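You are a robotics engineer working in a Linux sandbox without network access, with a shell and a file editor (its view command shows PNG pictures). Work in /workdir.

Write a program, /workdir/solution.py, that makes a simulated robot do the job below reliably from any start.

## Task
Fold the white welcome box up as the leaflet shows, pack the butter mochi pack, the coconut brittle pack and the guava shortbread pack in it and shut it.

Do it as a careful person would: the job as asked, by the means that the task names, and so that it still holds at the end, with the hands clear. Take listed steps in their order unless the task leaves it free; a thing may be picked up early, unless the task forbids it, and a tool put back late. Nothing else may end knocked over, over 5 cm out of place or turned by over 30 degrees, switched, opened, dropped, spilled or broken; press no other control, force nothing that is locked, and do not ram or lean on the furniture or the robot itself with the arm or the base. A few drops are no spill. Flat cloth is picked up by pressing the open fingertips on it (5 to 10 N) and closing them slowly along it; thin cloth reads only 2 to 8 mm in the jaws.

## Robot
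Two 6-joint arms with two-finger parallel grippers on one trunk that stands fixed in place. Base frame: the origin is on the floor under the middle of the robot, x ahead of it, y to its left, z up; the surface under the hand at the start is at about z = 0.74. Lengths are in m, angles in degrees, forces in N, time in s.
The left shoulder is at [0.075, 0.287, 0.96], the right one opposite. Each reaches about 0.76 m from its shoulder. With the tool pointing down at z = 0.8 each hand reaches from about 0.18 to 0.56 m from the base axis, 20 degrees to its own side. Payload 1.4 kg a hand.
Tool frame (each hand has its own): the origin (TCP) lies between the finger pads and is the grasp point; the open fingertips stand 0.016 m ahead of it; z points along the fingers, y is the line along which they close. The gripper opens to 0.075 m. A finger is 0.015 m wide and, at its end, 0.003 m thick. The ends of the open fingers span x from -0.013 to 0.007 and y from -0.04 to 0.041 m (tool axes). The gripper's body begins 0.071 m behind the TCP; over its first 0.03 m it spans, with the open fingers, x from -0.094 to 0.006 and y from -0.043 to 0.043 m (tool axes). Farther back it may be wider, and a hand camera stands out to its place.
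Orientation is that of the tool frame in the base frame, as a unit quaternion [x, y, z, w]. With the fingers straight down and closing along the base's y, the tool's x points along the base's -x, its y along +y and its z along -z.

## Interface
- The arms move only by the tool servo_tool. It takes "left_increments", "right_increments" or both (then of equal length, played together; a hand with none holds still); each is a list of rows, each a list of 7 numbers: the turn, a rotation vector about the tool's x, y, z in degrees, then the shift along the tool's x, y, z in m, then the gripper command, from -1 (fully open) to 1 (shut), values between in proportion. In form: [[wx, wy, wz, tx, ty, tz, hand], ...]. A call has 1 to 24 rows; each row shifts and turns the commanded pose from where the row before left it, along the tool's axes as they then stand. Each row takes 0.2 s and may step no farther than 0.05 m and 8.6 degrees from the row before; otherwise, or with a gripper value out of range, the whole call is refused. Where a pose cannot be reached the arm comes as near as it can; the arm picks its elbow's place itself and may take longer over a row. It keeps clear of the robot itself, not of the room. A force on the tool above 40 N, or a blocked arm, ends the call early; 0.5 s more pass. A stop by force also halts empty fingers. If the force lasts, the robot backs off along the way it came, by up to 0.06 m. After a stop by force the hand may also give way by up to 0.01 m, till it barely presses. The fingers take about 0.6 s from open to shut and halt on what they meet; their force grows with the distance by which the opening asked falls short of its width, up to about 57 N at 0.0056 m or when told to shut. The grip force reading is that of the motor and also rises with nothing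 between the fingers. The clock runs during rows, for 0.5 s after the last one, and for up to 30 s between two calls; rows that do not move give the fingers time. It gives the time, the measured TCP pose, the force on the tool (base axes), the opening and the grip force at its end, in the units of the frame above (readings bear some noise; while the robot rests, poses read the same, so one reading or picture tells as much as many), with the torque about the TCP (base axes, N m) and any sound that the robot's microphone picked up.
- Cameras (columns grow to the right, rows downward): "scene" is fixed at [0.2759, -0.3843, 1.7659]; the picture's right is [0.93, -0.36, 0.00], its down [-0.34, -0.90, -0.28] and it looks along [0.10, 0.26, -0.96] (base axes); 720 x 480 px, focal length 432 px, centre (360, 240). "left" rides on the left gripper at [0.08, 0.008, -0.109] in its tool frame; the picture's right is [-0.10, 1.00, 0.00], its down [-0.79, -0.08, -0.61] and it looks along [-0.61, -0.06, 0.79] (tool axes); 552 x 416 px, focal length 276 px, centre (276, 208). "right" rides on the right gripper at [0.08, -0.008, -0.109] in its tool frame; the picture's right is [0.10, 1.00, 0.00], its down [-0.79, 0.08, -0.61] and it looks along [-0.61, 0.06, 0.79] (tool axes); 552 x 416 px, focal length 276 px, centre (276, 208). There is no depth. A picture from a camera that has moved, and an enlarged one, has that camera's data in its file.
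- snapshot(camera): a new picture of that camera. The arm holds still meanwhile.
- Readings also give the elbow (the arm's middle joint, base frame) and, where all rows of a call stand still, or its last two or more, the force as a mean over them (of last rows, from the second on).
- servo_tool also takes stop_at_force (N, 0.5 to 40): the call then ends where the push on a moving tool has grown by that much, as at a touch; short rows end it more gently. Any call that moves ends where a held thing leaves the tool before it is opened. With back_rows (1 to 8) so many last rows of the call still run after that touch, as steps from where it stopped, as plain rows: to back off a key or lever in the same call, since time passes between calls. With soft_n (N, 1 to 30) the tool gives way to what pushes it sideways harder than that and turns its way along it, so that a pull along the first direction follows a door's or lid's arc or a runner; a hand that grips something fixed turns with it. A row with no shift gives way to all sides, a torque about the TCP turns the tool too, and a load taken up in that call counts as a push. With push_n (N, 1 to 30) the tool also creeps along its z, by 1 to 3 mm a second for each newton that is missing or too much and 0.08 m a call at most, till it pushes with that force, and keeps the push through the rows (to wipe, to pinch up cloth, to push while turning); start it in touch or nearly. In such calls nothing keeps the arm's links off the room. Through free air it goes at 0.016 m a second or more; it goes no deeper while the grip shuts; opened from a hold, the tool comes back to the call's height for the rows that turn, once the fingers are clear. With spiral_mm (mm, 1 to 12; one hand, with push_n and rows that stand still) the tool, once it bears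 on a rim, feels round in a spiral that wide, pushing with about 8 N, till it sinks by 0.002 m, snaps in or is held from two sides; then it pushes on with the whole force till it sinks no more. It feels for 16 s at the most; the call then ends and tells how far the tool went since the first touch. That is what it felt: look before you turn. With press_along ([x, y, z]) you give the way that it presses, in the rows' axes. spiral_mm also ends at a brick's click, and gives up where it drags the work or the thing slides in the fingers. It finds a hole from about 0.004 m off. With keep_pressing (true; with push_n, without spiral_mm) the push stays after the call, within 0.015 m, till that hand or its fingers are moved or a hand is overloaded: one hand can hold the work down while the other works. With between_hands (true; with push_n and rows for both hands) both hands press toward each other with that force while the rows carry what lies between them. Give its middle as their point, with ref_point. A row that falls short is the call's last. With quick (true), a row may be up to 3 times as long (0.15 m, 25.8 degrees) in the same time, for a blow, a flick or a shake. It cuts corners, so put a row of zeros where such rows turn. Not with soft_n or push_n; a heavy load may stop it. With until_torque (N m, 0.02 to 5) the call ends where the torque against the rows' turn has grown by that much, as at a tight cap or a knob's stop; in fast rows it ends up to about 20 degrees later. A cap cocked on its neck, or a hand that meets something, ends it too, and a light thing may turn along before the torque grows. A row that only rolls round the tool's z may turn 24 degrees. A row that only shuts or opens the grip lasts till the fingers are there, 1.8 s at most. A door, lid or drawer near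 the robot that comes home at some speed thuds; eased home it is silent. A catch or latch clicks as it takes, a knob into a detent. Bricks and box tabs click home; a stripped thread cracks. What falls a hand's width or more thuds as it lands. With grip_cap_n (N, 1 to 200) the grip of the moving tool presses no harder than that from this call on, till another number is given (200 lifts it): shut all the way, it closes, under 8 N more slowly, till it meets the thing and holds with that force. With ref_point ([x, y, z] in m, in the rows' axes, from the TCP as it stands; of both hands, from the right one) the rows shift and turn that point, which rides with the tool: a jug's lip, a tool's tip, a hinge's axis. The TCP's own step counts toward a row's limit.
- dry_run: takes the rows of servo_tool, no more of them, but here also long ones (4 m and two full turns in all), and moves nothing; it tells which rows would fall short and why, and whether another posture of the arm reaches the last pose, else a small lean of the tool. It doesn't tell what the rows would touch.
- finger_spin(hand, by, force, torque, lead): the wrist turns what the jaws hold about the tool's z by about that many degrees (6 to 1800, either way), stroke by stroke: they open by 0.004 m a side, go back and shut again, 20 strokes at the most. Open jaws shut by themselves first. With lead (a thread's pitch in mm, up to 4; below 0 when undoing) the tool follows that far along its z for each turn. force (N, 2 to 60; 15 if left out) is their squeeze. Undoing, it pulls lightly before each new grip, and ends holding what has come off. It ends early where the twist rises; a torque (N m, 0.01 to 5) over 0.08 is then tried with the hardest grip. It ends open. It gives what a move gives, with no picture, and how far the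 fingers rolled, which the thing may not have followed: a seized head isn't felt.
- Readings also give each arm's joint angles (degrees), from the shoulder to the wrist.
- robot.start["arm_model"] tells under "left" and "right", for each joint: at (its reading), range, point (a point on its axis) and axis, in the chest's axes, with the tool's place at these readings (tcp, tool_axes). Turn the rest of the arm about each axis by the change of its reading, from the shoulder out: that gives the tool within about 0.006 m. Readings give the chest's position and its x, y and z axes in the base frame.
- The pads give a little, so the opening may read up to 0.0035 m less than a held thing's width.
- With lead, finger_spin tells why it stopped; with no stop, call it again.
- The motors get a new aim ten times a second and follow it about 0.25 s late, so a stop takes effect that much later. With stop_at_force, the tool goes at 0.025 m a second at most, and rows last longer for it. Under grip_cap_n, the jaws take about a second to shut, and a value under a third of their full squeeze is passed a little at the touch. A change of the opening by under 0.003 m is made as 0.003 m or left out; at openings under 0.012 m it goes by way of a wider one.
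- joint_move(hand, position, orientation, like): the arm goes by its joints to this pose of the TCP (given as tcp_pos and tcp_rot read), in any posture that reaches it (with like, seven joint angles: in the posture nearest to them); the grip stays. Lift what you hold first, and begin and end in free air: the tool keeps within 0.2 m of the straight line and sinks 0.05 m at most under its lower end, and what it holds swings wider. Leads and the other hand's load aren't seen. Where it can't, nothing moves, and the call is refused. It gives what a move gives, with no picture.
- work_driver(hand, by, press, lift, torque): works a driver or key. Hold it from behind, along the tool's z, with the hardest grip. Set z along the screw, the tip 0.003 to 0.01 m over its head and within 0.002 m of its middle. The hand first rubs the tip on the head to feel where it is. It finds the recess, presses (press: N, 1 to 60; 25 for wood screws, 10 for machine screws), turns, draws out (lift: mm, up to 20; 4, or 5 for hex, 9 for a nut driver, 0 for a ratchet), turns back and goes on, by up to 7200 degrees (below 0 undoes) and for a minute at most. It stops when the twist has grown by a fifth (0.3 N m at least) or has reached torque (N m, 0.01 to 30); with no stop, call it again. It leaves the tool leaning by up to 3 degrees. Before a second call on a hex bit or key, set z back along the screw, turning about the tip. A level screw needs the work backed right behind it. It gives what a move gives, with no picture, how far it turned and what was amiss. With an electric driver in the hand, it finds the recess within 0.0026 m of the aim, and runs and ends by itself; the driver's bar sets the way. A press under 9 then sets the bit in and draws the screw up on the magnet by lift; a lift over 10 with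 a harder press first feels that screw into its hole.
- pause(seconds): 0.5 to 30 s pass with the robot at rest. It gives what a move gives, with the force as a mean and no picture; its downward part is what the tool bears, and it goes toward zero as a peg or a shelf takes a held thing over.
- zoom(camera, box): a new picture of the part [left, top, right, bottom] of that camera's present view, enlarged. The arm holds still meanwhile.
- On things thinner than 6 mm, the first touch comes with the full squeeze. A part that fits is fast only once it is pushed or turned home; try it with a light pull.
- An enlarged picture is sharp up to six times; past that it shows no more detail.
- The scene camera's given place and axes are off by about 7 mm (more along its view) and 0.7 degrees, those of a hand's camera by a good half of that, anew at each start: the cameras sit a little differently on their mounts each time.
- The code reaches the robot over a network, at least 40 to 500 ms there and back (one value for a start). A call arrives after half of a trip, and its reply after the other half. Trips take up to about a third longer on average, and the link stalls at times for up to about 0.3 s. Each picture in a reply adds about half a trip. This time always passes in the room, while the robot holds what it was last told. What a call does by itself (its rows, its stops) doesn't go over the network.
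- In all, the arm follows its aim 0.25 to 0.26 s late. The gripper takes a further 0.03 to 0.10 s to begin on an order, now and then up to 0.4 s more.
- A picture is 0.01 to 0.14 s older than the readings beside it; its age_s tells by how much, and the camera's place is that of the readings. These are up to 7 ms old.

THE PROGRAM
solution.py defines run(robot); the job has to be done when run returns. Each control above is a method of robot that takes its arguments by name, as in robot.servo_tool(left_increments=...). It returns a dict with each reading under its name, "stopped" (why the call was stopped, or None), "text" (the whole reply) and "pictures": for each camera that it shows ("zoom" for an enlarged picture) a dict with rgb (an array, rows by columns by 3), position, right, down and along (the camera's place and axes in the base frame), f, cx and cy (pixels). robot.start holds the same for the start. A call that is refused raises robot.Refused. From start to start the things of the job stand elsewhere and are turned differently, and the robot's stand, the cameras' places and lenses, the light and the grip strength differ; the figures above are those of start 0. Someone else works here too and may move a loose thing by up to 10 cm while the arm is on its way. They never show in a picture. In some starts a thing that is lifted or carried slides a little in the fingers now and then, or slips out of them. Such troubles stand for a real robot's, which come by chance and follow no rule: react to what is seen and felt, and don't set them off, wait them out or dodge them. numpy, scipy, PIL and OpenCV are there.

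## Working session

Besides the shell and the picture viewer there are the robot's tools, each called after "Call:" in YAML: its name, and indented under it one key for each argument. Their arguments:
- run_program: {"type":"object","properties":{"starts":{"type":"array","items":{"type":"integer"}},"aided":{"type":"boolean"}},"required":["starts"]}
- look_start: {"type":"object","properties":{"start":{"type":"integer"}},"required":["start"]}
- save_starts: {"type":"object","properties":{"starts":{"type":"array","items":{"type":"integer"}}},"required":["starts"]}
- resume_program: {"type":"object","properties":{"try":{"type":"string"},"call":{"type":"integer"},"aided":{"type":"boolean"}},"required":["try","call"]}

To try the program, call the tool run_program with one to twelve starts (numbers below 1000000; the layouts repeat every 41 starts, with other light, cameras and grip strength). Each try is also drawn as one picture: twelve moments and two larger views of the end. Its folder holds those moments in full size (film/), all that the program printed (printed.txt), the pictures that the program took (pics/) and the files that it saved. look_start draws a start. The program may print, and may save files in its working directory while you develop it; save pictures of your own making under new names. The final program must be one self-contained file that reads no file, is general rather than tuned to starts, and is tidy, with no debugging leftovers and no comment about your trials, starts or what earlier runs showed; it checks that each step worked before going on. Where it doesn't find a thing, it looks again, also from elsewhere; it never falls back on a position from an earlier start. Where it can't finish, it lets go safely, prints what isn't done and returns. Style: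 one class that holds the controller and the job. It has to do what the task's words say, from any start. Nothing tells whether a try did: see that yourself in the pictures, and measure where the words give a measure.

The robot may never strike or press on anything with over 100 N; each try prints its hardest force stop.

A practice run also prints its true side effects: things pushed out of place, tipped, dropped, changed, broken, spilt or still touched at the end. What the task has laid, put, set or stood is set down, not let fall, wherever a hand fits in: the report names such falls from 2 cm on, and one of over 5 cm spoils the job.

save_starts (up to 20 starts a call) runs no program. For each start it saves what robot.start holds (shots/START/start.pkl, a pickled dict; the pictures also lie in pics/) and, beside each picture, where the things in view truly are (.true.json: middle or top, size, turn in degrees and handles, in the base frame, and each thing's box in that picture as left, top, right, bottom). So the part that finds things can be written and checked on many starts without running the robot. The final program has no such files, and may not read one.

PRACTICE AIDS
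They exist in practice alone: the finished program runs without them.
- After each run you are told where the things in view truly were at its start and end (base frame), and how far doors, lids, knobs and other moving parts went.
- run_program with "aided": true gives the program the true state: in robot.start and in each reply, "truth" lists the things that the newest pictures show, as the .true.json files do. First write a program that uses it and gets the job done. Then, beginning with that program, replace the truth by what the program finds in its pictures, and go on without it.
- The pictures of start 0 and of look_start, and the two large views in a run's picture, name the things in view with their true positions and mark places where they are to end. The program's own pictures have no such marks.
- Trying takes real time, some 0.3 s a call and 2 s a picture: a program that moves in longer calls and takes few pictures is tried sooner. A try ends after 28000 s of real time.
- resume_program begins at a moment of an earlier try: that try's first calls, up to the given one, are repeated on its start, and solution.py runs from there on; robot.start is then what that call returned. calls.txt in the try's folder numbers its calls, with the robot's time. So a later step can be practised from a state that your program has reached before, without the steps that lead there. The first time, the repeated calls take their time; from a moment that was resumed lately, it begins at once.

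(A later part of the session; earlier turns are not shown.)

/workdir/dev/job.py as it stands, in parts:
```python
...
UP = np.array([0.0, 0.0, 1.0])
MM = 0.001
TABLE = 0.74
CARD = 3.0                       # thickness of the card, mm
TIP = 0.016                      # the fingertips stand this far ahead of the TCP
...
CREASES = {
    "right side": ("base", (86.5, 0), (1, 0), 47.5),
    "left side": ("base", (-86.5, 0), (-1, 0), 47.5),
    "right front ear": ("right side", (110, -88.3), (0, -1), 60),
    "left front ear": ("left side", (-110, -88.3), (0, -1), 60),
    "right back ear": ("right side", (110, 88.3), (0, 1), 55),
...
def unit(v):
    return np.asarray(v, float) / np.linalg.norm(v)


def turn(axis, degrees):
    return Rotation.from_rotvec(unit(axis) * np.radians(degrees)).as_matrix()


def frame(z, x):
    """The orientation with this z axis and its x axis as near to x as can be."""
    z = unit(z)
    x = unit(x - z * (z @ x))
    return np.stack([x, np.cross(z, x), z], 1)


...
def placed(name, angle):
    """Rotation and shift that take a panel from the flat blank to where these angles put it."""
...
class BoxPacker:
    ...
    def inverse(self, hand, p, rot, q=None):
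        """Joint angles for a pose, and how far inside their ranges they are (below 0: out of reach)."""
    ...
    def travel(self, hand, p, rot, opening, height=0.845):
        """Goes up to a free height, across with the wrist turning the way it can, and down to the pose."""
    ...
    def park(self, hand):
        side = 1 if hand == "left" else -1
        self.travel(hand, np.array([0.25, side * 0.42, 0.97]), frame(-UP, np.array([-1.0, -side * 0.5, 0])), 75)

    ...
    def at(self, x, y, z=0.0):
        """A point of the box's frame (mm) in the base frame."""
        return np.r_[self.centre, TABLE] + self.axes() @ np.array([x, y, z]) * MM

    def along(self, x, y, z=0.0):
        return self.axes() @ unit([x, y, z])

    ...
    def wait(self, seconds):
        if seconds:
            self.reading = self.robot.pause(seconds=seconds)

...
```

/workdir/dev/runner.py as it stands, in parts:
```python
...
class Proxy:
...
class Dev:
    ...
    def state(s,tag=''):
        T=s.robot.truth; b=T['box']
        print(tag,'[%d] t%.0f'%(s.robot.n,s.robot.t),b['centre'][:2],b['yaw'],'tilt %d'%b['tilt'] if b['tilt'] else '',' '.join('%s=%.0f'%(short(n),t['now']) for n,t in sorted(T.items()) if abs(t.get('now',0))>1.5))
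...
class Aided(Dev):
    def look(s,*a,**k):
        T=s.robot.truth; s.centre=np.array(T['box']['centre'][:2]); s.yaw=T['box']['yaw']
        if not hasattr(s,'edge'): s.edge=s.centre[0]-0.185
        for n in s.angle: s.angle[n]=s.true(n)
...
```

Call:
resume_program:
  try: "073_start5"
  call: 1245
  aided: true

```text
start 5: the program ran to its end; ended at 1725 s after 34 calls; force stops 0; side effects: none; picture: runs/075_start5/film.png
truly, at the start (base frame, m): white welcome box middle [0.519, -0.19, 0.741], turned 170.0 degrees; butter mochi pack middle [0.431, 0.134, 0.751], turned 91.0 degrees; white welcome box inside top [0.519, -0.191, 0.743], turned 170.0 degrees; coconut brittle pack middle [0.577, 0.183, 0.749], turned -99.0 degrees; guava shortbread pack middle [0.583, 0.083, 0.75], turned -98.0 degrees; white welcome box right side middle [0.41, -0.171, 0.741], turned to 0.0 degrees (shut 90.0, open 0.0); white welcome box right front ear middle [0.43, -0.056, 0.741], turned to -0.0 degrees (shut 90.0, open 0.0); white welcome box inner wall middle [0.547, -0.022, 0.741], turned to 0.0 degrees (shut 90.0, open 0.0); white welcome box right back ear middle [0.391, -0.285, 0.741], turned to 0.0 degrees (shut 90.0, open 0.0); white welcome box wall top middle [0.543, -0.049, 0.741], turned to -0.0 degrees (shut 90.0, open 0.0); white welcome box front wall middle [0.538, -0.076, 0.741], turned to -0.0 degrees (shut 90.0, open 0.0); white welcome box back wall middle [0.5, -0.304, 0.741], turned to -0.0 degrees (shut 90.0, open 0.0); white welcome box right lid wing middle [0.382, -0.399, 0.741], turned to 0.0 degrees (shut 90.0, open 0.0); white welcome box left front ear middle [0.648, -0.092, 0.741], turned to -0.0 degrees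 (shut 90.0, open 0.0)
truly, at the end (base frame, m): butter mochi pack middle [0.431, 0.134, 0.751], turned 91.0 degrees; white welcome box inside top [0.451, -0.127, 0.743], turned -173.0 degrees; coconut brittle pack middle [0.577, 0.183, 0.749], turned -99.0 degrees; guava shortbread pack middle [0.583, 0.083, 0.75], turned -98.0 degrees; white welcome box wall top middle [0.44, -0.037, 0.789], turned to 93.6 degrees (shut 90.0, open 0.0); white welcome box back wall middle [0.463, -0.217, 0.766], turned to 87.5 degrees (shut 90.0, open 0.0); white welcome box inner wall middle [0.441, -0.041, 0.765], turned to 85.6 degrees (shut 90.0, open 0.0); white welcome box front wall middle [0.44, -0.034, 0.766], turned to 89.4 degrees (shut 90.0, open 0.0); white welcome box lid flap middle [0.441, -0.046, 0.763], turned to 85.0 degrees (shut 90.0, open 0.0); white welcome box lid middle [0.452, -0.132, 0.786], turned to 94.7 degrees (shut 90.0, open 0.0); white welcome box right front ear middle [0.383, -0.044, 0.766], turned to 89.6 degrees (shut 90.0, open 0.0); white welcome box right lid wing middle [0.37, -0.14, 0.767], turned to 88.5 degrees (shut 90.0, open 0.0); white welcome box right side middle [0.365, -0.136, 0.766], turned to 89.6 degrees (shut 90.0, open 0.0); white welcome box left side middle [0.537, -0.114, 0.766], turned to 89.8 degrees (shut 90.0, open 0.0); bamboo torch leaflet middle [0.806, -0.396, 0.873], turned 90.0 degrees; white welcome box leaflet middle [0.804, 0.026, 0.873], turned -90.0 degrees
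truly, parts that move: white welcome box right side turns from 90 (shut) to 0 (open) degrees: 0 at the start, 0 to 89.6 on the way, 89.6 at the end; white welcome box right front ear turns from 90 (shut) to 0 (open) degrees: -0 at the start, -0 to 89.6 on the way, 89.6 at the end; white welcome box inner wall turns from 90 (shut) to 0 (open) degrees: 0 at the start, 0 to 85.6 on the way, 85.6 at the end; white welcome box right back ear turns from 90 (shut) to 0 (open) degrees: 0 at the start, 0 to 90 on the way, 90 at the end; white welcome box wall top turns from 90 (shut) to 0 (open) degrees: -0 at the start, -0 to 93.6 on the way, 93.6 at the end; white welcome box front wall turns from 90 (shut) to 0 (open) degrees: -0 at the start, -0 to 89.4 on the way, 89.4 at the end; white welcome box back wall turns from 90 (shut) to 0 (open) degrees: -0 at the start, -0 to 90.5 on the way, 87.5 at the end; white welcome box right lid wing turns from 90 (shut) to 0 (open) degrees: 0 at the start, 0 to 88.5 on the way, 88.5 at the end
   pitch 20
90,66 w88,93 f64 d3 F-0; 90,70 w88,93 f64 d1 F3;  [1249] t1670 [0.449, -0.124] -172.0  bw=90 fw=89 iw=86 lbe=90 lfe=90 llw=93 ls=90 l=70 lf=64 rbe=90 rfe=90 rlw=88 rs=90 wt=94
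90,70 w88,93 f64 d4 F1; 90,70 w88,93 f64 d3 F2; 90,70 w88,93 f64 d3 F-2; 90,70 w88,93 f64 d1 F-2;  [1254] t1676 [0.449, -0.124] -172.0  bw=90 fw=89 iw=86 lbe=90 lfe=90 llw=93 ls=90 l=70 lf=64 rbe=90 rfe=90 rlw=88 rs=90 wt=94
90,73 w88,93 f64 d3 F-0; 90,75 w88,93 f71 d7 F1<1,-2,0>; 86,80 w88,93 f93 d11 F1; 86,79 w88,93 f100 d8 F1<1,-3,-1>; 86,82 w88,93 f98 d7 F3; 87,90 w88,93 f89 d4 F-0; 87,92 w88,93 f88 d14 F1<0,3,0>; 87,92 w88,93 f88 d3 F2;  [1263] t1684 [0.451, -0.125] -173.0  bw=87 fw=89 iw=86 lbe=90 lfe=90 llw=93 ls=90 l=92 lf=88 rbe=90 rfe=90 rlw=88 rs=90 wt=94
87,92 w88,93 f87 d0 F1; 87,93 w88,93 f86 d0 F0; 87,93 w88,93 f86 d0 F1; 87,93 w88,93 f86 d0 F2; 88,95 w88,93 f85 d0 F3; 88,95 w88,93 f85 d0 F2; 88,95 w88,93 f85 d0 F6; 88,95 w88,93 f85 d0 F7;  [1274] t1700 [0.451, -0.125] -173.0  bw=88 fw=89 iw=86 lbe=90 lfe=90 llw=93 ls=90 l=95 lf=85 rbe=90 rfe=90 rlw=88 rs=90 wt=94
== shut_lid [1279] t1725 [0.451, -0.125] -173.0  bw=88 fw=89 iw=86 lbe=90 lfe=90 llw=93 ls=90 l=95 lf=85 rbe=90 rfe=90 rlw=88 rs=90 wt=94
```

```bash
cd /workdir; cp dev/job.py dev/job_v2.py; cat > dev/exp_views.py <<'E'
from job import *
from runner import *
import pickle
class J(Aided,BoxPacker):
    def note(s,*a): pass
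def collect(robot,N=16):
    p=Proxy(robot); j=J(p); j.look(); rng=np.random.default_rng(1); data=[]
    def snap(cam,**k):
        r=p.zoom(camera=cam,**k) if k else p.snapshot(camera=cam)
        data.append(dict(cam=cam,pic=list(r['pictures'].values())[0],reading={k:v for k,v in j.reading.items() if k not in('pictures','text','truth')},keys=list(r.keys())))
    j.park('left'); j.park('right'); snap('scene')
    c=data[0]['pic']; d=j.at(0,60)-c['position']; u=c['cx']+c['f']*(d@c['right'])/(d@c['along']); v=c['cy']+c['f']*(d@c['down'])/(d@c['along'])
    snap('scene',box=[int(u-180),int(v-120),int(u+180),int(v+120)])
    j.look()
    for hand in ('right','left'):
        n=0
        while n<N:
            tip=j.at(rng.uniform(-80,100),rng.uniform(-120,150 if hand=='right' else 0),rng.uniform(40,130))
            rot=turn(j.along(1,0),rng.uniform(-35,25) if hand=='right' else rng.uniform(-10,48))@turn(j.along(0,1),rng.uniform(-15,30))@frame(-UP,j.along(*[(1,0),(1,0),(0,1),(0,-1)][rng.integers(4 if hand=='right' else 2)]))
            P=tip-rot[:,2]*TIP
            if j.inverse(hand,P,rot)[1]<8 or j.inverse(hand,P+UP*0.03,rot)[1]<4: continue
            j.travel(hand,P,rot,[75,75,0][n%3]); j.wait(0.6); snap(hand); n+=1
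        j.park(hand)
    st={k:v for k,v in robot.start.items() if k!='pictures'}
    pickle.dump(dict(data=data,start=st,truth=p.truth),open('views.pkl','wb'))
E
cat > solution.py <<'E'
import sys; sys.path.insert(0,'/workdir/dev')
from exp_views import *
def run(robot): collect(robot)
E
```

```text
(no output)
```

Call:
run_program:
  starts: [5,6,2]
  aided: true

```text
start 5: the program ran to its end; ended at 161 s after 105 calls; force stops 0; side effects: none; picture: runs/076_start5/film.png
truly, at the start (base frame, m): white welcome box middle [0.519, -0.19, 0.741], turned 170.0 degrees; butter mochi pack middle [0.431, 0.134, 0.751], turned 91.0 degrees; white welcome box inside top [0.519, -0.191, 0.743], turned 170.0 degrees; coconut brittle pack middle [0.577, 0.183, 0.749], turned -99.0 degrees; guava shortbread pack middle [0.583, 0.083, 0.75], turned -98.0 degrees; white welcome box right side middle [0.41, -0.171, 0.741], turned to 0.0 degrees (shut 90.0, open 0.0); white welcome box right front ear middle [0.43, -0.056, 0.741], turned to -0.0 degrees (shut 90.0, open 0.0); white welcome box inner wall middle [0.547, -0.022, 0.741], turned to 0.0 degrees (shut 90.0, open 0.0); white welcome box right back ear middle [0.391, -0.285, 0.741], turned to 0.0 degrees (shut 90.0, open 0.0); white welcome box wall top middle [0.543, -0.049, 0.741], turned to -0.0 degrees (shut 90.0, open 0.0); white welcome box front wall middle [0.538, -0.076, 0.741], turned to -0.0 degrees (shut 90.0, open 0.0); white welcome box back wall middle [0.5, -0.304, 0.741], turned to -0.0 degrees (shut 90.0, open 0.0); white welcome box right lid wing middle [0.382, -0.399, 0.741], turned to 0.0 degrees (shut 90.0, open 0.0); white welcome box left front ear middle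 [0.648, -0.092, 0.741], turned to -0.0 degrees (shut 90.0, open 0.0)
truly, at the end (base frame, m): white welcome box middle [0.519, -0.19, 0.741], turned 170.0 degrees; butter mochi pack middle [0.431, 0.134, 0.751], turned 91.0 degrees; white welcome box inside top [0.519, -0.191, 0.743], turned 170.0 degrees; coconut brittle pack middle [0.577, 0.183, 0.749], turned -99.0 degrees; guava shortbread pack middle [0.583, 0.083, 0.75], turned -98.0 degrees; white welcome box right lid wing middle [0.382, -0.399, 0.741], turned to 0.0 degrees (shut 90.0, open 0.0); white welcome box right back ear middle [0.391, -0.285, 0.741], turned to 0.0 degrees (shut 90.0, open 0.0); white welcome box lid middle [0.482, -0.413, 0.741], turned to 0.0 degrees (shut 90.0, open 0.0); white welcome box lid flap middle [0.464, -0.517, 0.741], turned to 0.0 degrees (shut 90.0, open 0.0); white welcome box back wall middle [0.5, -0.304, 0.741], turned to -0.0 degrees (shut 90.0, open 0.0); white welcome box right side middle [0.41, -0.171, 0.741], turned to 0.0 degrees (shut 90.0, open 0.0); white welcome box left lid wing middle [0.58, -0.433, 0.741], turned to 0.0 degrees (shut 90.0, open 0.0); white welcome box left back ear middle [0.609, -0.322, 0.741], turned to 0.0 degrees (shut 90.0, open 0.0); red syrup bottle middle [0.61, -0.615, 0.803], turned -94.0 degrees
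truly, parts that move: white welcome box right side turns from 90 (shut) to 0 (open) degrees: 0 at the start, 0 to 0 on the way, 0 at the end; white welcome box right front ear turns from 90 (shut) to 0 (open) degrees: -0 at the start, -0 to -0 on the way, -0 at the end; white welcome box inner wall turns from 90 (shut) to 0 (open) degrees: 0 at the start, 0 to 0 on the way, 0 at the end; white welcome box right back ear turns from 90 (shut) to 0 (open) degrees: 0 at the start, 0 to 0 on the way, 0 at the end; white welcome box wall top turns from 90 (shut) to 0 (open) degrees: -0 at the start, -0 to -0 on the way, -0 at the end; white welcome box front wall turns from 90 (shut) to 0 (open) degrees: -0 at the start, -0 to -0 on the way, -0 at the end; white welcome box back wall turns from 90 (shut) to 0 (open) degrees: -0 at the start, -0 to -0 on the way, -0 at the end; white welcome box right lid wing turns from 90 (shut) to 0 (open) degrees: 0 at the start, 0 to 0 on the way, 0 at the end

start 6: the program ran to its end; ended at 152 s after 103 calls; force stops 0; side effects: none; picture: runs/076_start6/film.png
truly, at the start (base frame, m): white welcome box middle [0.404, -0.141, 0.741], turned 162.0 degrees; butter mochi pack middle [0.291, 0.138, 0.751], turned -169.0 degrees; white welcome box inside top [0.403, -0.143, 0.743], turned 162.0 degrees; coconut brittle pack middle [0.516, 0.181, 0.749], turned 11.0 degrees; guava shortbread pack middle [0.406, 0.194, 0.75], turned 109.0 degrees; white welcome box right side middle [0.298, -0.108, 0.741], turned to 0.0 degrees (shut 90.0, open 0.0); white welcome box right back ear middle [0.263, -0.217, 0.741], turned to 0.0 degrees (shut 90.0, open 0.0); white welcome box right front ear middle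 [0.334, 0.004, 0.741], turned to -0.0 degrees (shut 90.0, open 0.0); white welcome box back wall middle [0.368, -0.252, 0.741], turned to -0.0 degrees (shut 90.0, open 0.0); white welcome box front wall middle [0.439, -0.031, 0.741], turned to -0.0 degrees (shut 90.0, open 0.0); white welcome box inner wall middle [0.455, 0.021, 0.741], turned to 0.0 degrees (shut 90.0, open 0.0); white welcome box wall top middle [0.447, -0.005, 0.741], turned to -0.0 degrees (shut 90.0, open 0.0); white welcome box left side middle [0.509, -0.175, 0.741], turned to 0.0 degrees (shut 90.0, open 0.0); white welcome box right lid wing middle [0.238, -0.329, 0.741], turned to 0.0 degrees (shut 90.0, open 0.0); white welcome box left back ear middle [0.474, -0.285, 0.741], turned to 0.0 degrees (shut 90.0, open 0.0); white welcome box lid middle [0.335, -0.357, 0.741], turned to 0.0 degrees (shut 90.0, open 0.0)
truly, at the end (base frame, m): white welcome box middle [0.404, -0.141, 0.741], turned 162.0 degrees; butter mochi pack middle [0.291, 0.138, 0.751], turned -169.0 degrees; white welcome box inside top [0.403, -0.143, 0.743], turned 162.0 degrees; coconut brittle pack middle [0.516, 0.181, 0.749], turned 11.0 degrees; guava shortbread pack middle [0.406, 0.194, 0.75], turned 109.0 degrees; white welcome box lid flap middle [0.303, -0.458, 0.741], turned to 0.0 degrees (shut 90.0, open 0.0); white welcome box right lid wing middle [0.238, -0.329, 0.741], turned to 0.0 degrees (shut 90.0, open 0.0); white welcome box lid middle [0.335, -0.357, 0.741], turned to 0.0 degrees (shut 90.0, open 0.0); white welcome box left lid wing middle [0.43, -0.39, 0.741], turned to 0.0 degrees (shut 90.0, open 0.0); white welcome box right back ear middle [0.263, -0.217, 0.741], turned to 0.0 degrees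 (shut 90.0, open 0.0); white welcome box back wall middle [0.368, -0.252, 0.741], turned to -0.0 degrees (shut 90.0, open 0.0); red syrup bottle middle [0.51, -0.565, 0.803], turned -94.0 degrees; white welcome box left back ear middle [0.474, -0.285, 0.741], turned to 0.0 degrees (shut 90.0, open 0.0); blue syrup bottle middle [0.51, -0.647, 0.803], turned -87.0 degrees; white welcome box right side middle [0.298, -0.108, 0.741], turned to 0.0 degrees (shut 90.0, open 0.0); white welcome box left side middle [0.509, -0.175, 0.741], turned to 0.0 degrees (shut 90.0, open 0.0)
truly, parts that move: white welcome box right side turns from 90 (shut) to 0 (open) degrees: 0 at the start, 0 to 0 on the way, 0 at the end; white welcome box right back ear turns from 90 (shut) to 0 (open) degrees: 0 at the start, 0 to 0 on the way, 0 at the end; white welcome box right front ear turns from 90 (shut) to 0 (open) degrees: -0 at the start, -0 to -0 on the way, -0 at the end; white welcome box back wall turns from 90 (shut) to 0 (open) degrees: -0 at the start, -0 to -0 on the way, -0 at the end; white welcome box front wall turns from 90 (shut) to 0 (open) degrees: -0 at the start, -0 to -0 on the way, -0 at the end; white welcome box inner wall turns from 90 (shut) to 0 (open) degrees: 0 at the start, 0 to 0 on the way, 0 at the end; white welcome box wall top turns from 90 (shut) to 0 (open) degrees: -0 at the start, -0 to -0 on the way, -0 at the end; white welcome box left side turns from 90 (shut) to 0 (open) degrees: 0 at the start, 0 to 0 on the way, 0 at the end

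start 2: the program ran to its end; ended at 198 s after 103 calls; force stops 0; side effects: none; picture: runs/076_start2/film.png
truly, at the start (base frame, m): white welcome box middle [0.478, -0.1, 0.741], turned 169.0 degrees; butter mochi pack middle [0.445, 0.218, 0.751], turned -91.0 degrees; white welcome box inside top [0.478, -0.102, 0.743], turned 169.0 degrees; coconut brittle pack middle [0.611, 0.229, 0.749], turned -109.0 degrees; guava shortbread pack middle [0.529, 0.146, 0.75], turned -87.0 degrees; white welcome box right side middle [0.369, -0.078, 0.741], turned to 0.0 degrees (shut 90.0, open 0.0); white welcome box right back ear middle [0.347, -0.191, 0.741], turned to 0.0 degrees (shut 90.0, open 0.0); white welcome box right front ear middle [0.392, 0.037, 0.741], turned to -0.0 degrees (shut 90.0, open 0.0); white welcome box back wall middle [0.455, -0.213, 0.741], turned to -0.0 degrees (shut 90.0, open 0.0); white welcome box front wall middle [0.501, 0.014, 0.741], turned to -0.0 degrees (shut 90.0, open 0.0); white welcome box right lid wing middle [0.334, -0.305, 0.741], turned to 0.0 degrees (shut 90.0, open 0.0); white welcome box wall top middle [0.506, 0.041, 0.741], turned to -0.0 degrees (shut 90.0, open 0.0); white welcome box inner wall middle [0.511, 0.067, 0.741], turned to 0.0 degrees (shut 90.0, open 0.0); white welcome box lid middle [0.434, -0.322, 0.741], turned to 0.0 degrees (shut 90.0, open 0.0); white welcome box left side middle [0.587, -0.121, 0.741], turned to 0.0 degrees (shut 90.0, open 0.0); white welcome box left back ear middle [0.564, -0.234, 0.741], turned to 0.0 degrees (shut 90.0, open 0.0)
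truly, at the end (base frame, m): white welcome box middle [0.478, -0.1, 0.741], turned 169.0 degrees; butter mochi pack middle [0.445, 0.218, 0.751], turned -91.0 degrees; white welcome box inside top [0.478, -0.102, 0.743], turned 169.0 degrees; coconut brittle pack middle [0.611, 0.229, 0.749], turned -109.0 degrees; guava shortbread pack middle [0.529, 0.146, 0.75], turned -87.0 degrees; white welcome box right lid wing middle [0.334, -0.305, 0.741], turned to 0.0 degrees (shut 90.0, open 0.0); white welcome box lid flap middle [0.413, -0.426, 0.741], turned to 0.0 degrees (shut 90.0, open 0.0); white welcome box lid middle [0.434, -0.322, 0.741], turned to 0.0 degrees (shut 90.0, open 0.0); white welcome box right back ear middle [0.347, -0.191, 0.741], turned to 0.0 degrees (shut 90.0, open 0.0); white welcome box left lid wing middle [0.532, -0.345, 0.741], turned to 0.0 degrees (shut 90.0, open 0.0); white welcome box back wall middle [0.455, -0.213, 0.741], turned to -0.0 degrees (shut 90.0, open 0.0); red syrup bottle middle [0.61, -0.565, 0.803], turned -94.0 degrees; white welcome box right side middle [0.369, -0.078, 0.741], turned to 0.0 degrees (shut 90.0, open 0.0); white welcome box left back ear middle [0.564, -0.234, 0.741], turned to 0.0 degrees (shut 90.0, open 0.0)
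truly, parts that move: white welcome box right side turns from 90 (shut) to 0 (open) degrees: 0 at the start, 0 to 0 on the way, 0 at the end; white welcome box right back ear turns from 90 (shut) to 0 (open) degrees: 0 at the start, 0 to 0 on the way, 0 at the end; white welcome box right front ear turns from 90 (shut) to 0 (open) degrees: -0 at the start, -0 to -0 on the way, -0 at the end; white welcome box back wall turns from 90 (shut) to 0 (open) degrees: -0 at the start, -0 to -0 on the way, -0 at the end; white welcome box front wall turns from 90 (shut) to 0 (open) degrees: -0 at the start, -0 to -0 on the way, -0 at the end; white welcome box right lid wing turns from 90 (shut) to 0 (open) degrees: 0 at the start, 0 to 0 on the way, 0 at the end; white welcome box wall top turns from 90 (shut) to 0 (open) degrees: -0 at the start, -0 to -0 on the way, -0 at the end; white welcome box inner wall turns from 90 (shut) to 0 (open) degrees: 0 at the start, 0 to 0 on the way, 0 at the end
```

```bash
cd /workdir; cat > dev/vis.py <<'E'
from job import *
import pickle
# Outline of each panel in the flat blank (mm), for the half with x >= 0 where the panel is its own mirror image.
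SHAPES = {
    "base": [(86.5, -91.5), (86.5, 91.5)],
    "side": [(86.5, -88.3), (134, -88.3), (134, 88.3), (86.5, 88.3)],
    "front ear": [(90.2, -88.3), (90.2, -148.2), (118.5, -148.2), (131.8, -124), (131.8, -88.3)],
    "back ear": [(90.2, 88.3), (131.8, 88.3), (131.8, 123.5), (122, 143.2), (90.2, 143.2)],
    "front wall": [(87.7, -139.7), (87.7, -91.5)],
    "wall top": [(83.7, -146.4), (87.7, -139.7)],
    "inner wall": [(30.5, -192.5), (30.5, -195.5), (64.5, -195.5), (64.5, -192.5), (80.7, -192.5), (83.7, -146.4)],
    "back wall": [(86.5, 91.5), (86.5, 139.6)],
    "lid": [(82.2, 139.6), (82.2, 312.3)],
    "lid wing": [(82.2, 146.5), (90.5, 149.3), (99.5, 156.3), (109.5, 169), (116.5, 181), (121.6, 190), (121.6, 290), (82.2, 305)],
    "lid flap": [(77, 312.3), (65.7, 351.8)],
}
def outline(name):
    side, _, rest = name.partition(" ")
    if side in ("right", "left"):
        points = np.array(SHAPES[rest], float)
        return points if side == "right" else points[::-1] * [-1, 1]
    half = np.array(SHAPES[name], float)
    return np.vstack([half, half[::-1] * [-1, 1]])
def project(c,P):
    d=P-c['position']; w=d@c['along']
    return np.stack([c['cx']+c['f']*(d@c['right'])/w-.5, c['cy']+c['f']*(d@c['down'])/w-.5],-1)
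def truepose(T):
    c=np.array(T['box']['centre'][:2]); d=np.array(T['lid flap']['centre'][:2])-np.array(T['inner wall']['centre'][:2])
    return c,np.degrees(np.arctan2(d[1],d[0]))-90
def draw(c,centre,yaw,angle=None,col=(0,0,255),im=None):
    angle=angle or {n:0 for n in CREASES}
    im=np.array(c['rgb'])[...,::-1].copy() if im is None else im
    for n in ['base',*CREASES]:
        rot,sh=placed(n,angle); o=outline(n); o=np.vstack([np.linspace(a,b,12) for a,b in zip(o,np.roll(o,-1,0))])
        P=np.r_[centre,TABLE]+((np.c_[o,np.full(len(o),CARD)]@rot.T+sh)*MM)@turn(UP,yaw).T
        ok=(P-c['position'])@c['along']>0.02
        u=project(c,P)
        for a,b,k in zip(u,np.roll(u,-1,0),ok&np.roll(ok,-1)):
            if k: cv2.line(im,tuple((a*8).astype(int).tolist()),tuple((b*8).astype(int).tolist()),col,1,cv2.LINE_AA,3)
    return im
def sheet(ims,cols,out,W=None):
    W=W or 1500//cols; H=W*3//4; o=[]
    for k,i in enumerate(ims):
        s=min(W/i.shape[1],H/i.shape[0]); i=cv2.resize(i,None,fx=s,fy=s,interpolation=cv2.INTER_AREA if s<1 else cv2.INTER_CUBIC)
        c=np.zeros((H,W,3),np.uint8); c[:i.shape[0],:i.shape[1]]=i[:H,:W]; o.append(c)
    while len(o)%cols: o.append(np.zeros_like(o[0]))
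    cv2.imwrite(out,np.vstack([np.hstack(o[i:i+cols]) for i in range(0,len(o),cols)]))
def load(n):
    D=pickle.load(open(f'/workdir/runs/076_start{n}/views.pkl','rb'))
    for d in D['data']: d['pic']={k:np.array(v) for k,v in d['pic'].items()}
    return D
E
python3 - <<'E'
import sys; sys.path.insert(0,'dev')
from vis import *
ims=[]
for n,ks in ((5,(1,2,4)),(6,(1,5,20)),(2,(1,7,22))):
    D=load(n); c,yaw=truepose(D['truth']); print(c,yaw,D['data'][2]['keys'][:30],{k:v for k,v in D['data'][2]['pic'].items() if k!='rgb'} if n==5 else '')
    ims+=[draw(D['data'][k]['pic'],c,yaw) for k in ks]
sheet(ims,3,'pics/t.png',552)
E
```

```text
[ 0.519 -0.19 ] -189.51862331618662 ['stopped', 'text', 'taken', 'truth', 'pictures'] {'position': array([ 0.4981, -0.2025,  0.8802]), 'right': array([ 0.9949, -0.0865, -0.053 ]), 'down': array([ 6.000e-04, -5.177e-01,  8.556e-01]), 'along': array([-0.1014, -0.8512, -0.515 ]), 'f': array(275.9), 'cx': array(276.), 'cy': array(208.), 'age_s': array(0.091)}
[ 0.404 -0.141] -197.60567826990567 ['stopped', 'text', 'taken', 'truth', 'pictures'] 
[ 0.478 -0.1  ] -191.24286760471097 ['stopped', 'text', 'taken', 'truth', 'pictures'] 
```

View /workdir/pics/t.png

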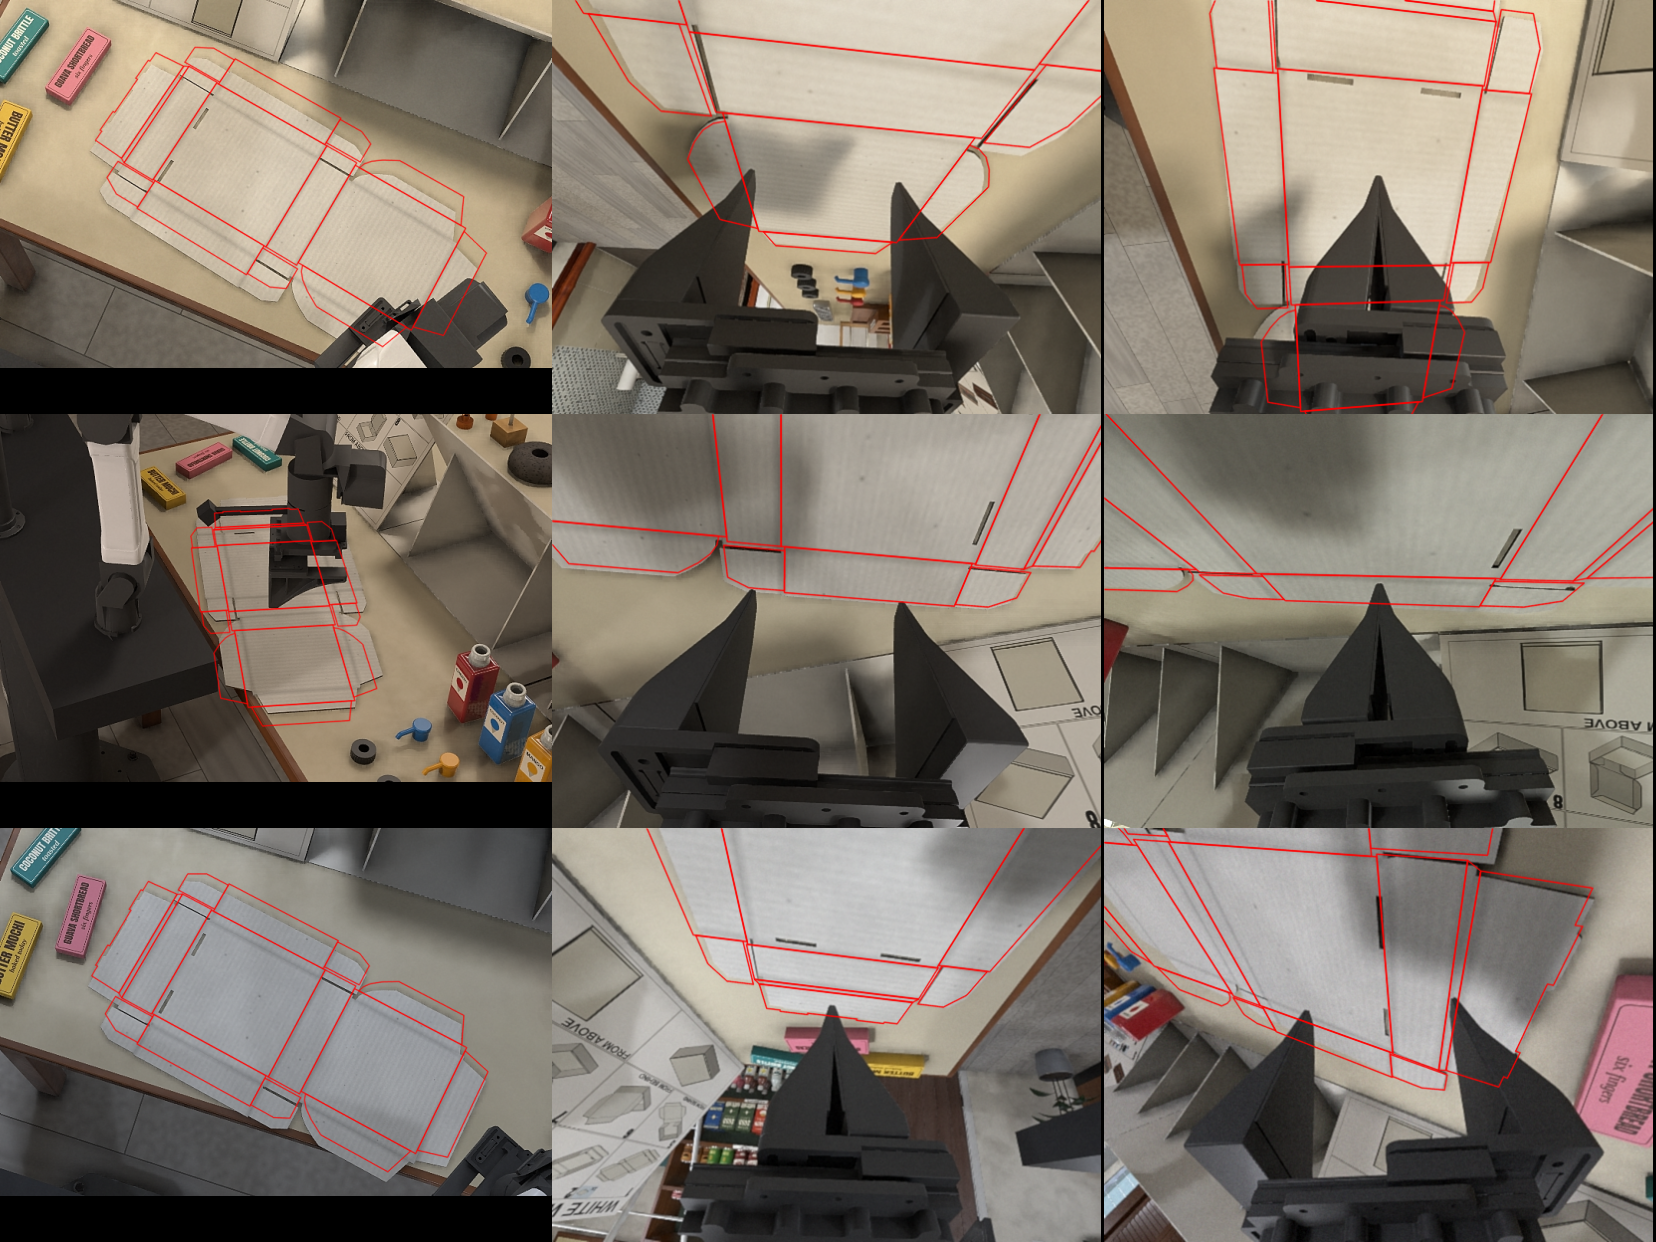

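```bash
cd /workdir; cat > dev/fit.py <<'E'
from vis import *
from scipy.ndimage import map_coordinates
PANELS = ["base", *CREASES]
HINGES = list(CREASES)

def ancestors(name):
    return [] if name == "base" else [name] + ancestors(CREASES[name][0])

def edge_samples(gap=5.0):
    """Points along the rims of all panels and of the slots: panel, place, direction out of the card, is it a crease."""
    rows = []
    slots = [("base", np.array([(28.8, -87.7), (28.8, -82.7), (65.8, -82.7), (65.8, -87.7)])[::side] * [side, 1]) for side in (1, -1)]
    for name, corners in [(name, outline(name)) for name in PANELS] + slots:
        hinges = [c[1:3] for n, c in CREASES.items() if name in (n, c[0])]
        for a, b in zip(corners, np.roll(corners, -1, 0)):
            count = int(np.linalg.norm(b - a) / gap)
            for s in (np.arange(count) + 0.5) / max(count, 1):
                point, out = a + s * (b - a), unit([b[1] - a[1], a[0] - b[0]])
                crease = any(abs((point - p) @ d) < 0.5 and abs(out @ d) > 0.99 for p, d in hinges)
                rows.append((PANELS.index(name), *point, *out, crease))
    rows = np.array(rows, float)
    return rows[:, 0].astype(int), rows[:, 1:3], rows[:, 3:5], rows[:, 5] > 0

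def hull_lines(name):
    hull = cv2.convexHull(outline(name).astype(np.float32))[:, 0].astype(float)
    step = np.roll(hull, -1, 0) - hull
    out = np.c_[step[:, 1], -step[:, 0]] / np.linalg.norm(step, axis=1)[:, None]
    return out, np.sum(out * hull, 1)

OWNER, SPOT, OUTWARD, IS_CREASE = edge_samples()
HULLS = [hull_lines(name) for name in PANELS]
MOVES = np.array([[h in ancestors(name) for h in HINGES] for name in PANELS])

def layout(state):
    """Rotation and shift (mm, base frame) of every panel for a state: x, y, yaw and the angles of the creases."""
    poses = {"base": (turn(UP, state[2]), np.r_[state[:2], TABLE / MM])}
    for (name, (parent, point, outward, _)), angle in zip(CREASES.items(), state[3:]):
        rot, shift = poses[parent]
        fold, hinge = turn((outward[1], -outward[0], 0), angle), np.array([*point, CARD / 2])
        poses[name] = rot @ fold, shift + rot @ (hinge - fold @ hinge)
    return np.array([p[0] for p in poses.values()]), np.array([p[1] for p in poses.values()])

def covered(rots, shifts, eye, points, behind=False):
    """For each point: does a panel lie between it and the eye (or beyond it)?"""
    hit = np.zeros((len(rots), len(points)), bool)
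    for k, (rot, shift, (out, limit)) in enumerate(zip(rots, shifts, HULLS)):
        e, ray = (eye - shift) @ rot, (points - eye) @ rot
        t = ((CARD if e[2] > CARD / 2 else 0) - e[2]) / np.where(np.abs(ray[:, 2]) < 1e-6, 1e-6, ray[:, 2])
        inside = np.all((e[:2] + t[:, None] * ray[:, :2]) @ out.T < limit, 1)
        margin = 1.0 / np.linalg.norm(ray, axis=1)
        hit[k] = inside & (t > 1 - 4 * margin if behind else (t > 0) & (t < 1 - margin))
    return hit

def prepare(picture, hand):
    rgb = cv2.GaussianBlur(np.array(picture["rgb"], np.float32), (0, 0), 0.8) + 6
    light, blue = np.log(rgb.mean(2)), np.log(2 * rgb[..., 2] / (rgb[..., 0] + rgb[..., 1]))
    dark = (light < np.percentile(light, 85) - 0.8).astype(np.uint8)
    blind = cv2.dilate(cv2.morphologyEx(dark, cv2.MORPH_OPEN, np.ones((7, 7))), np.ones((9, 9)))
    if hand:
        blind[300:] = 1
    return dict(light=light, blue=blue, blind=blind, f=float(picture["f"]), middle=np.array([picture["cx"], picture["cy"]]) - 0.5,
                eye=np.array(picture["position"]) / MM,
                rot=Rotation.from_matrix(np.array([picture[k] for k in ("right", "down", "along")]).T).as_matrix())

def pixels(view, eye, rot, points):
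    local = (points - eye) @ rot
    return view["middle"] + view["f"] * local[..., :2] / np.maximum(local[..., 2:], 1), local

def camera(view, error):
    spin = Rotation.from_rotvec(np.radians(error[3:])).as_matrix()
    return view["pivot"] + error[:3] + spin @ (view["eye"] - view["pivot"]), spin @ view["rot"]

def rims(view, error, state, only=None):
    """The rim points that a view can see: index, place, pixel, direction out of the card in the picture, is card behind."""
    rots, shifts = layout(state)
    eye, rot = camera(view, error)
    index = np.flatnonzero(np.ones(len(OWNER), bool) if only is None else only[OWNER])
    own = OWNER[index]
    inner = np.einsum("ki,ki->k", eye - shifts, rots[:, :, 2]) > CARD / 2
    points = np.einsum("nij,nj->ni", rots[own], np.c_[SPOT[index], CARD * inner[own]]) + shifts[own]
    out = np.einsum("nij,nj->ni", rots[own][:, :, :2], OUTWARD[index])
    lengthwise = np.cross(rots[own][:, :, 2], out)
    uv, local = pixels(view, eye, rot, points)
    tangent = pixels(view, eye, rot, points + lengthwise)[0] - uv
    scale = np.linalg.norm(tangent, axis=1) + 1e-9
    normal = np.c_[tangent[:, 1], -tangent[:, 0]] / scale[:, None]
    spread = np.sum(normal * (pixels(view, eye, rot, points + out)[0] - uv), 1)
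    normal *= np.sign(spread)[:, None]
    rows, columns = view["blind"].shape
    keep = (local[:, 2] > 30) & np.all((uv > 4) & (uv < [columns - 5, rows - 5]), 1) & (np.abs(spread) > 0.1)
    keep[keep] = view["blind"][tuple(uv[keep].round().astype(int).T[::-1])] == 0
    index, own, points, uv, local, normal, scale, out = (a[keep] for a in (index, own, points, uv, local, normal, scale, out))
    hidden = covered(rots, shifts, eye, points)
    hidden[own, np.arange(len(own))] = False
    beside = points + (normal @ rot[:, :2].T) * 2.0
    backed = covered(rots, shifts, eye, beside, True)
    backed[own, np.arange(len(own))] = False
    flush = (backed & (np.abs(rots[:, :, 2] @ rots[own][:, :, 2].T) > 0.94)).any(0) & IS_CREASE[index]
    keep = ~hidden.any(0) & ~flush
    return [a[keep] for a in (index, points, uv, normal, scale, backed.any(0))] + [rots, shifts, eye, rot]

def contrast(view, uv, normal, backed, offsets):
    """How much the picture looks like a rim of the card, from 0 to 1, at these offsets across each rim."""
    grid = uv[:, None] + normal[:, None] * offsets[None, :, None]
    tangent = normal[:, None, ::-1] * [1, -1]
    def step(channel):
        total = 0
        for side in (-2.0, 0, 2.0):
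            for sign in (1, -1):
                at = (grid + side * tangent - sign * 1.2 * normal[:, None]).astype(np.float32)
                total = total + sign * cv2.remap(view[channel], at[..., 0], at[..., 1], cv2.INTER_LINEAR, borderMode=cv2.BORDER_REPLICATE)
        return total / 3
    light, blue = step("light"), step("blue")
    at = grid.astype(np.float32)
    seen = cv2.remap(view["blind"], at[..., 0], at[..., 1], cv2.INTER_NEAREST, borderValue=1) == 0
    size = np.maximum(blue, 0) / 0.03 + np.where(backed[:, None], np.abs(light), np.maximum(light, -0.3 * light)) / 0.1
    return seen * size ** 2 / (1 + size ** 2), size

def jacobian(view, index, points, normal, rots, shifts, eye, rot, error):
    """Pixels across each rim per unit of the state and of the camera's error."""
    local = (points - eye) @ rot
    pull = view["f"] * np.c_[normal, -np.sum(normal * local[:, :2], 1) / local[:, 2]] / local[:, 2:] @ rot.T
    axes = np.einsum("kij,kj->ki", rots[1:], [(c[2][1], -c[2][0], 0) for c in CREASES.values()])
    pins = np.einsum("kij,kj->ki", rots[1:], [(*c[1], CARD / 2) for c in CREASES.values()]) + shifts[1:]
    folds = np.einsum("nki,ni->nk", np.cross(axes, points[:, None] - pins), pull) * MOVES[OWNER[index]]
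    yaw = np.sum(np.cross(UP, points - shifts[0]) * pull, 1)
    spin = np.cross(points - view["pivot"] - error[:3], pull)
    return np.c_[pull[:, :2], np.radians(np.c_[yaw, folds])], -np.c_[pull, np.radians(spin)]

def refine(views, state, spread, reaches=(14, 10, 7, 5, 4, 3, 3), errors=None, prior=None):
    """Moves the model and the cameras, each within its spread, till the model's rims lie on those of the pictures."""
    n = len(state)
    x = np.r_[state, np.zeros(6 * len(views)) if errors is None else np.ravel(errors)]
    prior = np.r_[state if prior is None else prior, np.zeros(6 * len(views))]
    stiff = 1 / np.r_[spread, np.ravel([v["spread"] for v in views])] ** 2
    for reach in reaches:
        matrix, vector, found, quality = np.diag(stiff), stiff * (prior - x), [], []
        for k, view in enumerate(views):
            slot = slice(n + 6 * k, n + 6 * k + 6)
            index, points, uv, normal, scale, backed, *rest = rims(view, x[slot], x[:n])
            if len(index) < 3:
                continue
            offsets = np.arange(-reach, reach + 0.1, 0.5)
            score, size = contrast(view, uv, normal, backed, offsets)
            peak = np.zeros(score.shape, bool)
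            peak[:, 1:-1] = (size[:, 1:-1] >= size[:, :-2]) & (size[:, 1:-1] > size[:, 2:])
            merit = score * peak * np.exp(-0.5 * (offsets / (0.6 * reach)) ** 2)
            best, every = merit.argmax(1), np.arange(len(index))
            gap, weight = offsets[best], merit[every, best] ** 2 * np.minimum(1, scale) * 0.3
            rows = np.zeros((len(index), len(x)))
            rows[:, :n], rows[:, slot] = jacobian(view, index, points, normal, *rest, x[slot])
            found.append((rows, gap, weight))
            quality.append((index, score[:, np.abs(offsets) < 1.6].max(1)))
        if not found:
            break
        rows, gap, weight = (np.concatenate(part) for part in zip(*found))
        step, width = np.zeros(len(x)), reach / 2
        for _ in range(6):
            w = weight / (1 + ((gap - rows @ step) / width) ** 2) ** 2
            info = matrix + rows.T @ (rows * w[:, None])
            step = np.linalg.solve(info, vector + rows.T @ (w * gap))
            width = max(1.2, width * 0.7)
        x += step
    return x[:n], x[n:].reshape(-1, 6), info, quality

def show(view, error, state, pic):
    im=np.array(pic['rgb'])[...,::-1].copy()
    index, points, uv, normal, scale, backed, *rest = rims(view, error, state)
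    if len(index):
        sc=contrast(view,uv,normal,backed,np.arange(-1.5,1.6,.5))[0].max(1)
        for p,s in zip(uv,sc): cv2.circle(im,tuple((p*8).astype(int).tolist()),7,(0,150,0) if s>0.5 else (0,0,255),-1,cv2.LINE_AA,3)
    return im
E
python3 - <<'E'
import sys,time; sys.path.insert(0,'dev')
from fit import *
np.set_printoptions(precision=1,suppress=True,linewidth=200)
print(len(OWNER))
ims=[]
for n in (5,6,2):
    D=load(n); c,yaw=truepose(D['truth']); st=np.r_[c/MM,yaw,np.zeros(14)]; t=time.time()
    for k,d in enumerate(D['data']):
        if k<2: continue
        h=d['cam']; v=prepare(d['pic'],True); v['pivot']=np.array(d['reading'][h+'_tcp_pos'])/MM; v['spread']=[8,8,8,3,3,3]
        x,e,info,q=refine([v],st,np.full(17,1e-3),reaches=(24,18,14,10,7,5,4,3,3))
        sd=np.sqrt(np.diag(np.linalg.inv(info)))[17:]
        if n==5: print(h[0],e[0],sd,len(q[0][0]),'%.2f'%q[0][1].mean(),np.array(d['reading'][h+'_joint angles'])[JOINTS].round())
        if k in (2,5,20): ims.append(show(v,e[0],x,d['pic']))
    print(time.time()-t)
sheet(ims,3,'pics/t.png',500)
E
```

```text
1157
r [-1.4  4.3  1.5 -0.3  0.4  2.4] [0.6 0.5 0.3 0.1 0.2 0.2] 190 0.87 [  0.  44.  82.  59. 111. 102.]
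r [-2.9  0.5 -0.1 -2.  -1.1  1.3] [0.6 1.  1.  0.2 0.3 0.2] 184 0.83 [  5.  23. 118.  10.  66.  28.]
r [-2.3  2.1 -0.1 -1.2 -1.   2.2] [1.3 0.6 0.5 0.2 0.4 0.1] 211 0.95 [  7.  35.  90.  44.  75. 109.]
r [-2.5  4.9 -0.  -0.7  0.4  2.4] [1.3 0.7 0.5 0.2 0.4 0.2] 175 0.95 [-6. 28. 92. 51. 99. 93.]
r [-1.5  4.7 -0.1 -1.5 -0.1  2.2] [1.4 0.9 1.1 0.2 0.5 0.3] 185 0.92 [-15.  52.  66.  51.  62.   2.]
r [-2.   3.4 -0.2 -1.2 -1.1  2. ] [1.  1.1 0.9 0.3 0.4 0.1] 212 0.95 [ -9.  22. 115.  32.  58.  97.]
r [ 2.1  0.3 -0.  -0.2 -1.   2.5] [1.2 1.3 1.4 0.6 0.4 0.2] 129 0.94 [ 22.  52.  63.  77.  94. -56.]
r [-0.5  4.7  1.1 -0.2 -0.1  2.7] [0.9 0.8 0.6 0.2 0.3 0.3] 147 0.95 [  3.  42.  84.  63. 101. 104.]
r [-2.5 -0.7  0.4 -1.8 -1.   1.9] [0.5 1.3 1.  0.2 0.3 0.2] 204 0.86 [  5.  22. 116.  15.  64.  26.]
r [ 1.7  0.6  1.1 -0.7 -0.9  2.6] [1.2 0.8 1.1 0.3 0.4 0.1] 204 0.94 [ 12.  30.  91.  64.  92. -68.]
r [ 0.  -1.5 -0.  -1.5 -1.5  1.9] [1.7 1.  0.4 0.3 0.4 0.4] 192 0.93 [ 13.  46.  68.  54.  69. -64.]
r [-1.2  1.   2.8 -1.5  0.6  2.2] [0.4 0.6 0.5 0.1 0.2 0.1] 215 0.90 [ 16.  38.  87.  50. 110.  23.]
r [-1.7  1.8  0.9 -1.7 -0.1  2.4] [1.1 0.9 0.7 0.2 0.4 0.2] 182 0.91 [11. 48. 64. 55. 87. 22.]
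r [-1.4  1.6  1.4 -1.3 -0.4  2.6] [0.3 0.8 0.7 0.1 0.2 0.1] 221 0.93 [ 2. 36. 92. 49. 83. 12.]
r [-1.1 -0.  -0.4 -1.8 -0.5  2.2] [1.3 0.9 1.  0.3 0.4 0.4] 141 0.92 [10. 59. 53. 52. 79. 23.]
r [-1.6  0.8  1.9 -1.4  0.4  2.2] [0.3 0.6 0.5 0.1 0.2 0.1] 302 0.93 [ 11.  23. 102.  47. 104.  19.]
l [-1.1  7.4 -5.9  2.3 -0.1 -1.3] [0.3 0.2 0.6 0.1 0.2 0.1] 327 0.80 [31. 73. 33. 53. 68. 28.]
l [ 0.9  5.  -9.4  2.6 -0.2 -0.7] [1.4 0.4 0.8 0.1 0.4 0.2] 251 0.81 [32. 58. 58. 24. 62. 42.]
l [ 0.2  2.7 -8.6  2.2 -0.6 -1.2] [0.4 0.3 0.5 0.1 0.2 0.2] 456 0.62 [29. 51. 88.  2. 58. 39.]
l [-0.1  6.6 -5.   2.4 -0.2 -1.4] [0.4 0.3 0.6 0.1 0.2 0.1] 351 0.84 [35. 57. 58. 43. 76. 30.]
l [-1.   3.4 -8.7  2.2 -0.8 -1.4] [0.4 0.5 0.6 0.1 0.2 0.3] 354 0.65 [31. 68. 55. 21. 58. 39.]
l [ 0.1  7.  -4.3  2.9  0.3 -1.4] [0.4 0.4 0.7 0.1 0.2 0.1] 324 0.76 [ 47.  60.  53.  41. 101.  36.]
l [-0.4  5.6 -4.7  2.  -0.4 -1.6] [0.3 0.4 0.7 0.1 0.2 0.1] 407 0.78 [31. 63. 53. 49. 62. 26.]
l [-0.1  5.2 -8.1  2.5 -0.7 -1.2] [0.5 0.5 0.7 0.1 0.1 0.1] 393 0.71 [42. 59. 65. 22. 70. 43.]
l [-1.5  5.3 -7.3  2.7  0.1 -1.4] [0.4 0.4 0.6 0.1 0.2 0.1] 316 0.83 [39. 53. 60. 34. 85. 36.]
l [ 0.2  7.4 -5.8  2.7  0.  -1.3] [0.4 0.4 0.6 0.1 0.2 0.1] 294 0.82 [42. 57. 55. 38. 89. 36.]
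l [ 0.1  7.1 -7.8  2.7 -0.8 -1. ] [0.5 0.5 0.7 0.1 0.2 0.1] 287 0.88 [43. 65. 35. 48. 74. 41.]
l [ 0.2  7.7 -5.4  2.8  0.1 -1.4] [0.5 0.5 0.7 0.1 0.2 0.2] 290 0.84 [43. 58. 50. 46. 94. 35.]
l [-1.2  5.  -8.9  2.8 -0.5 -1.2] [0.5 0.5 0.7 0.1 0.2 0.1] 358 0.79 [42. 46. 72. 26. 77. 42.]
l [-0.6  3.6 -8.8  2.4 -0.8 -1.1] [0.6 0.5 1.  0.2 0.2 0.1] 302 0.82 [39. 55. 61. 28. 60. 43.]
l [ 2.7  9.7 -6.4 -0.6  0.7 -1.3] [2.8 0.7 0.7 0.4 0.7 0.3] 295 0.32 [34. 64. 50. 36. 82. 30.]
l [-1.2  6.  -5.9  2.7  0.  -1.4] [0.3 0.4 0.6 0.1 0.3 0.2] 263 0.78 [38. 69. 39. 43. 83. 34.]
2.194399356842041
1.8633694648742676
2.0520811080932617
```

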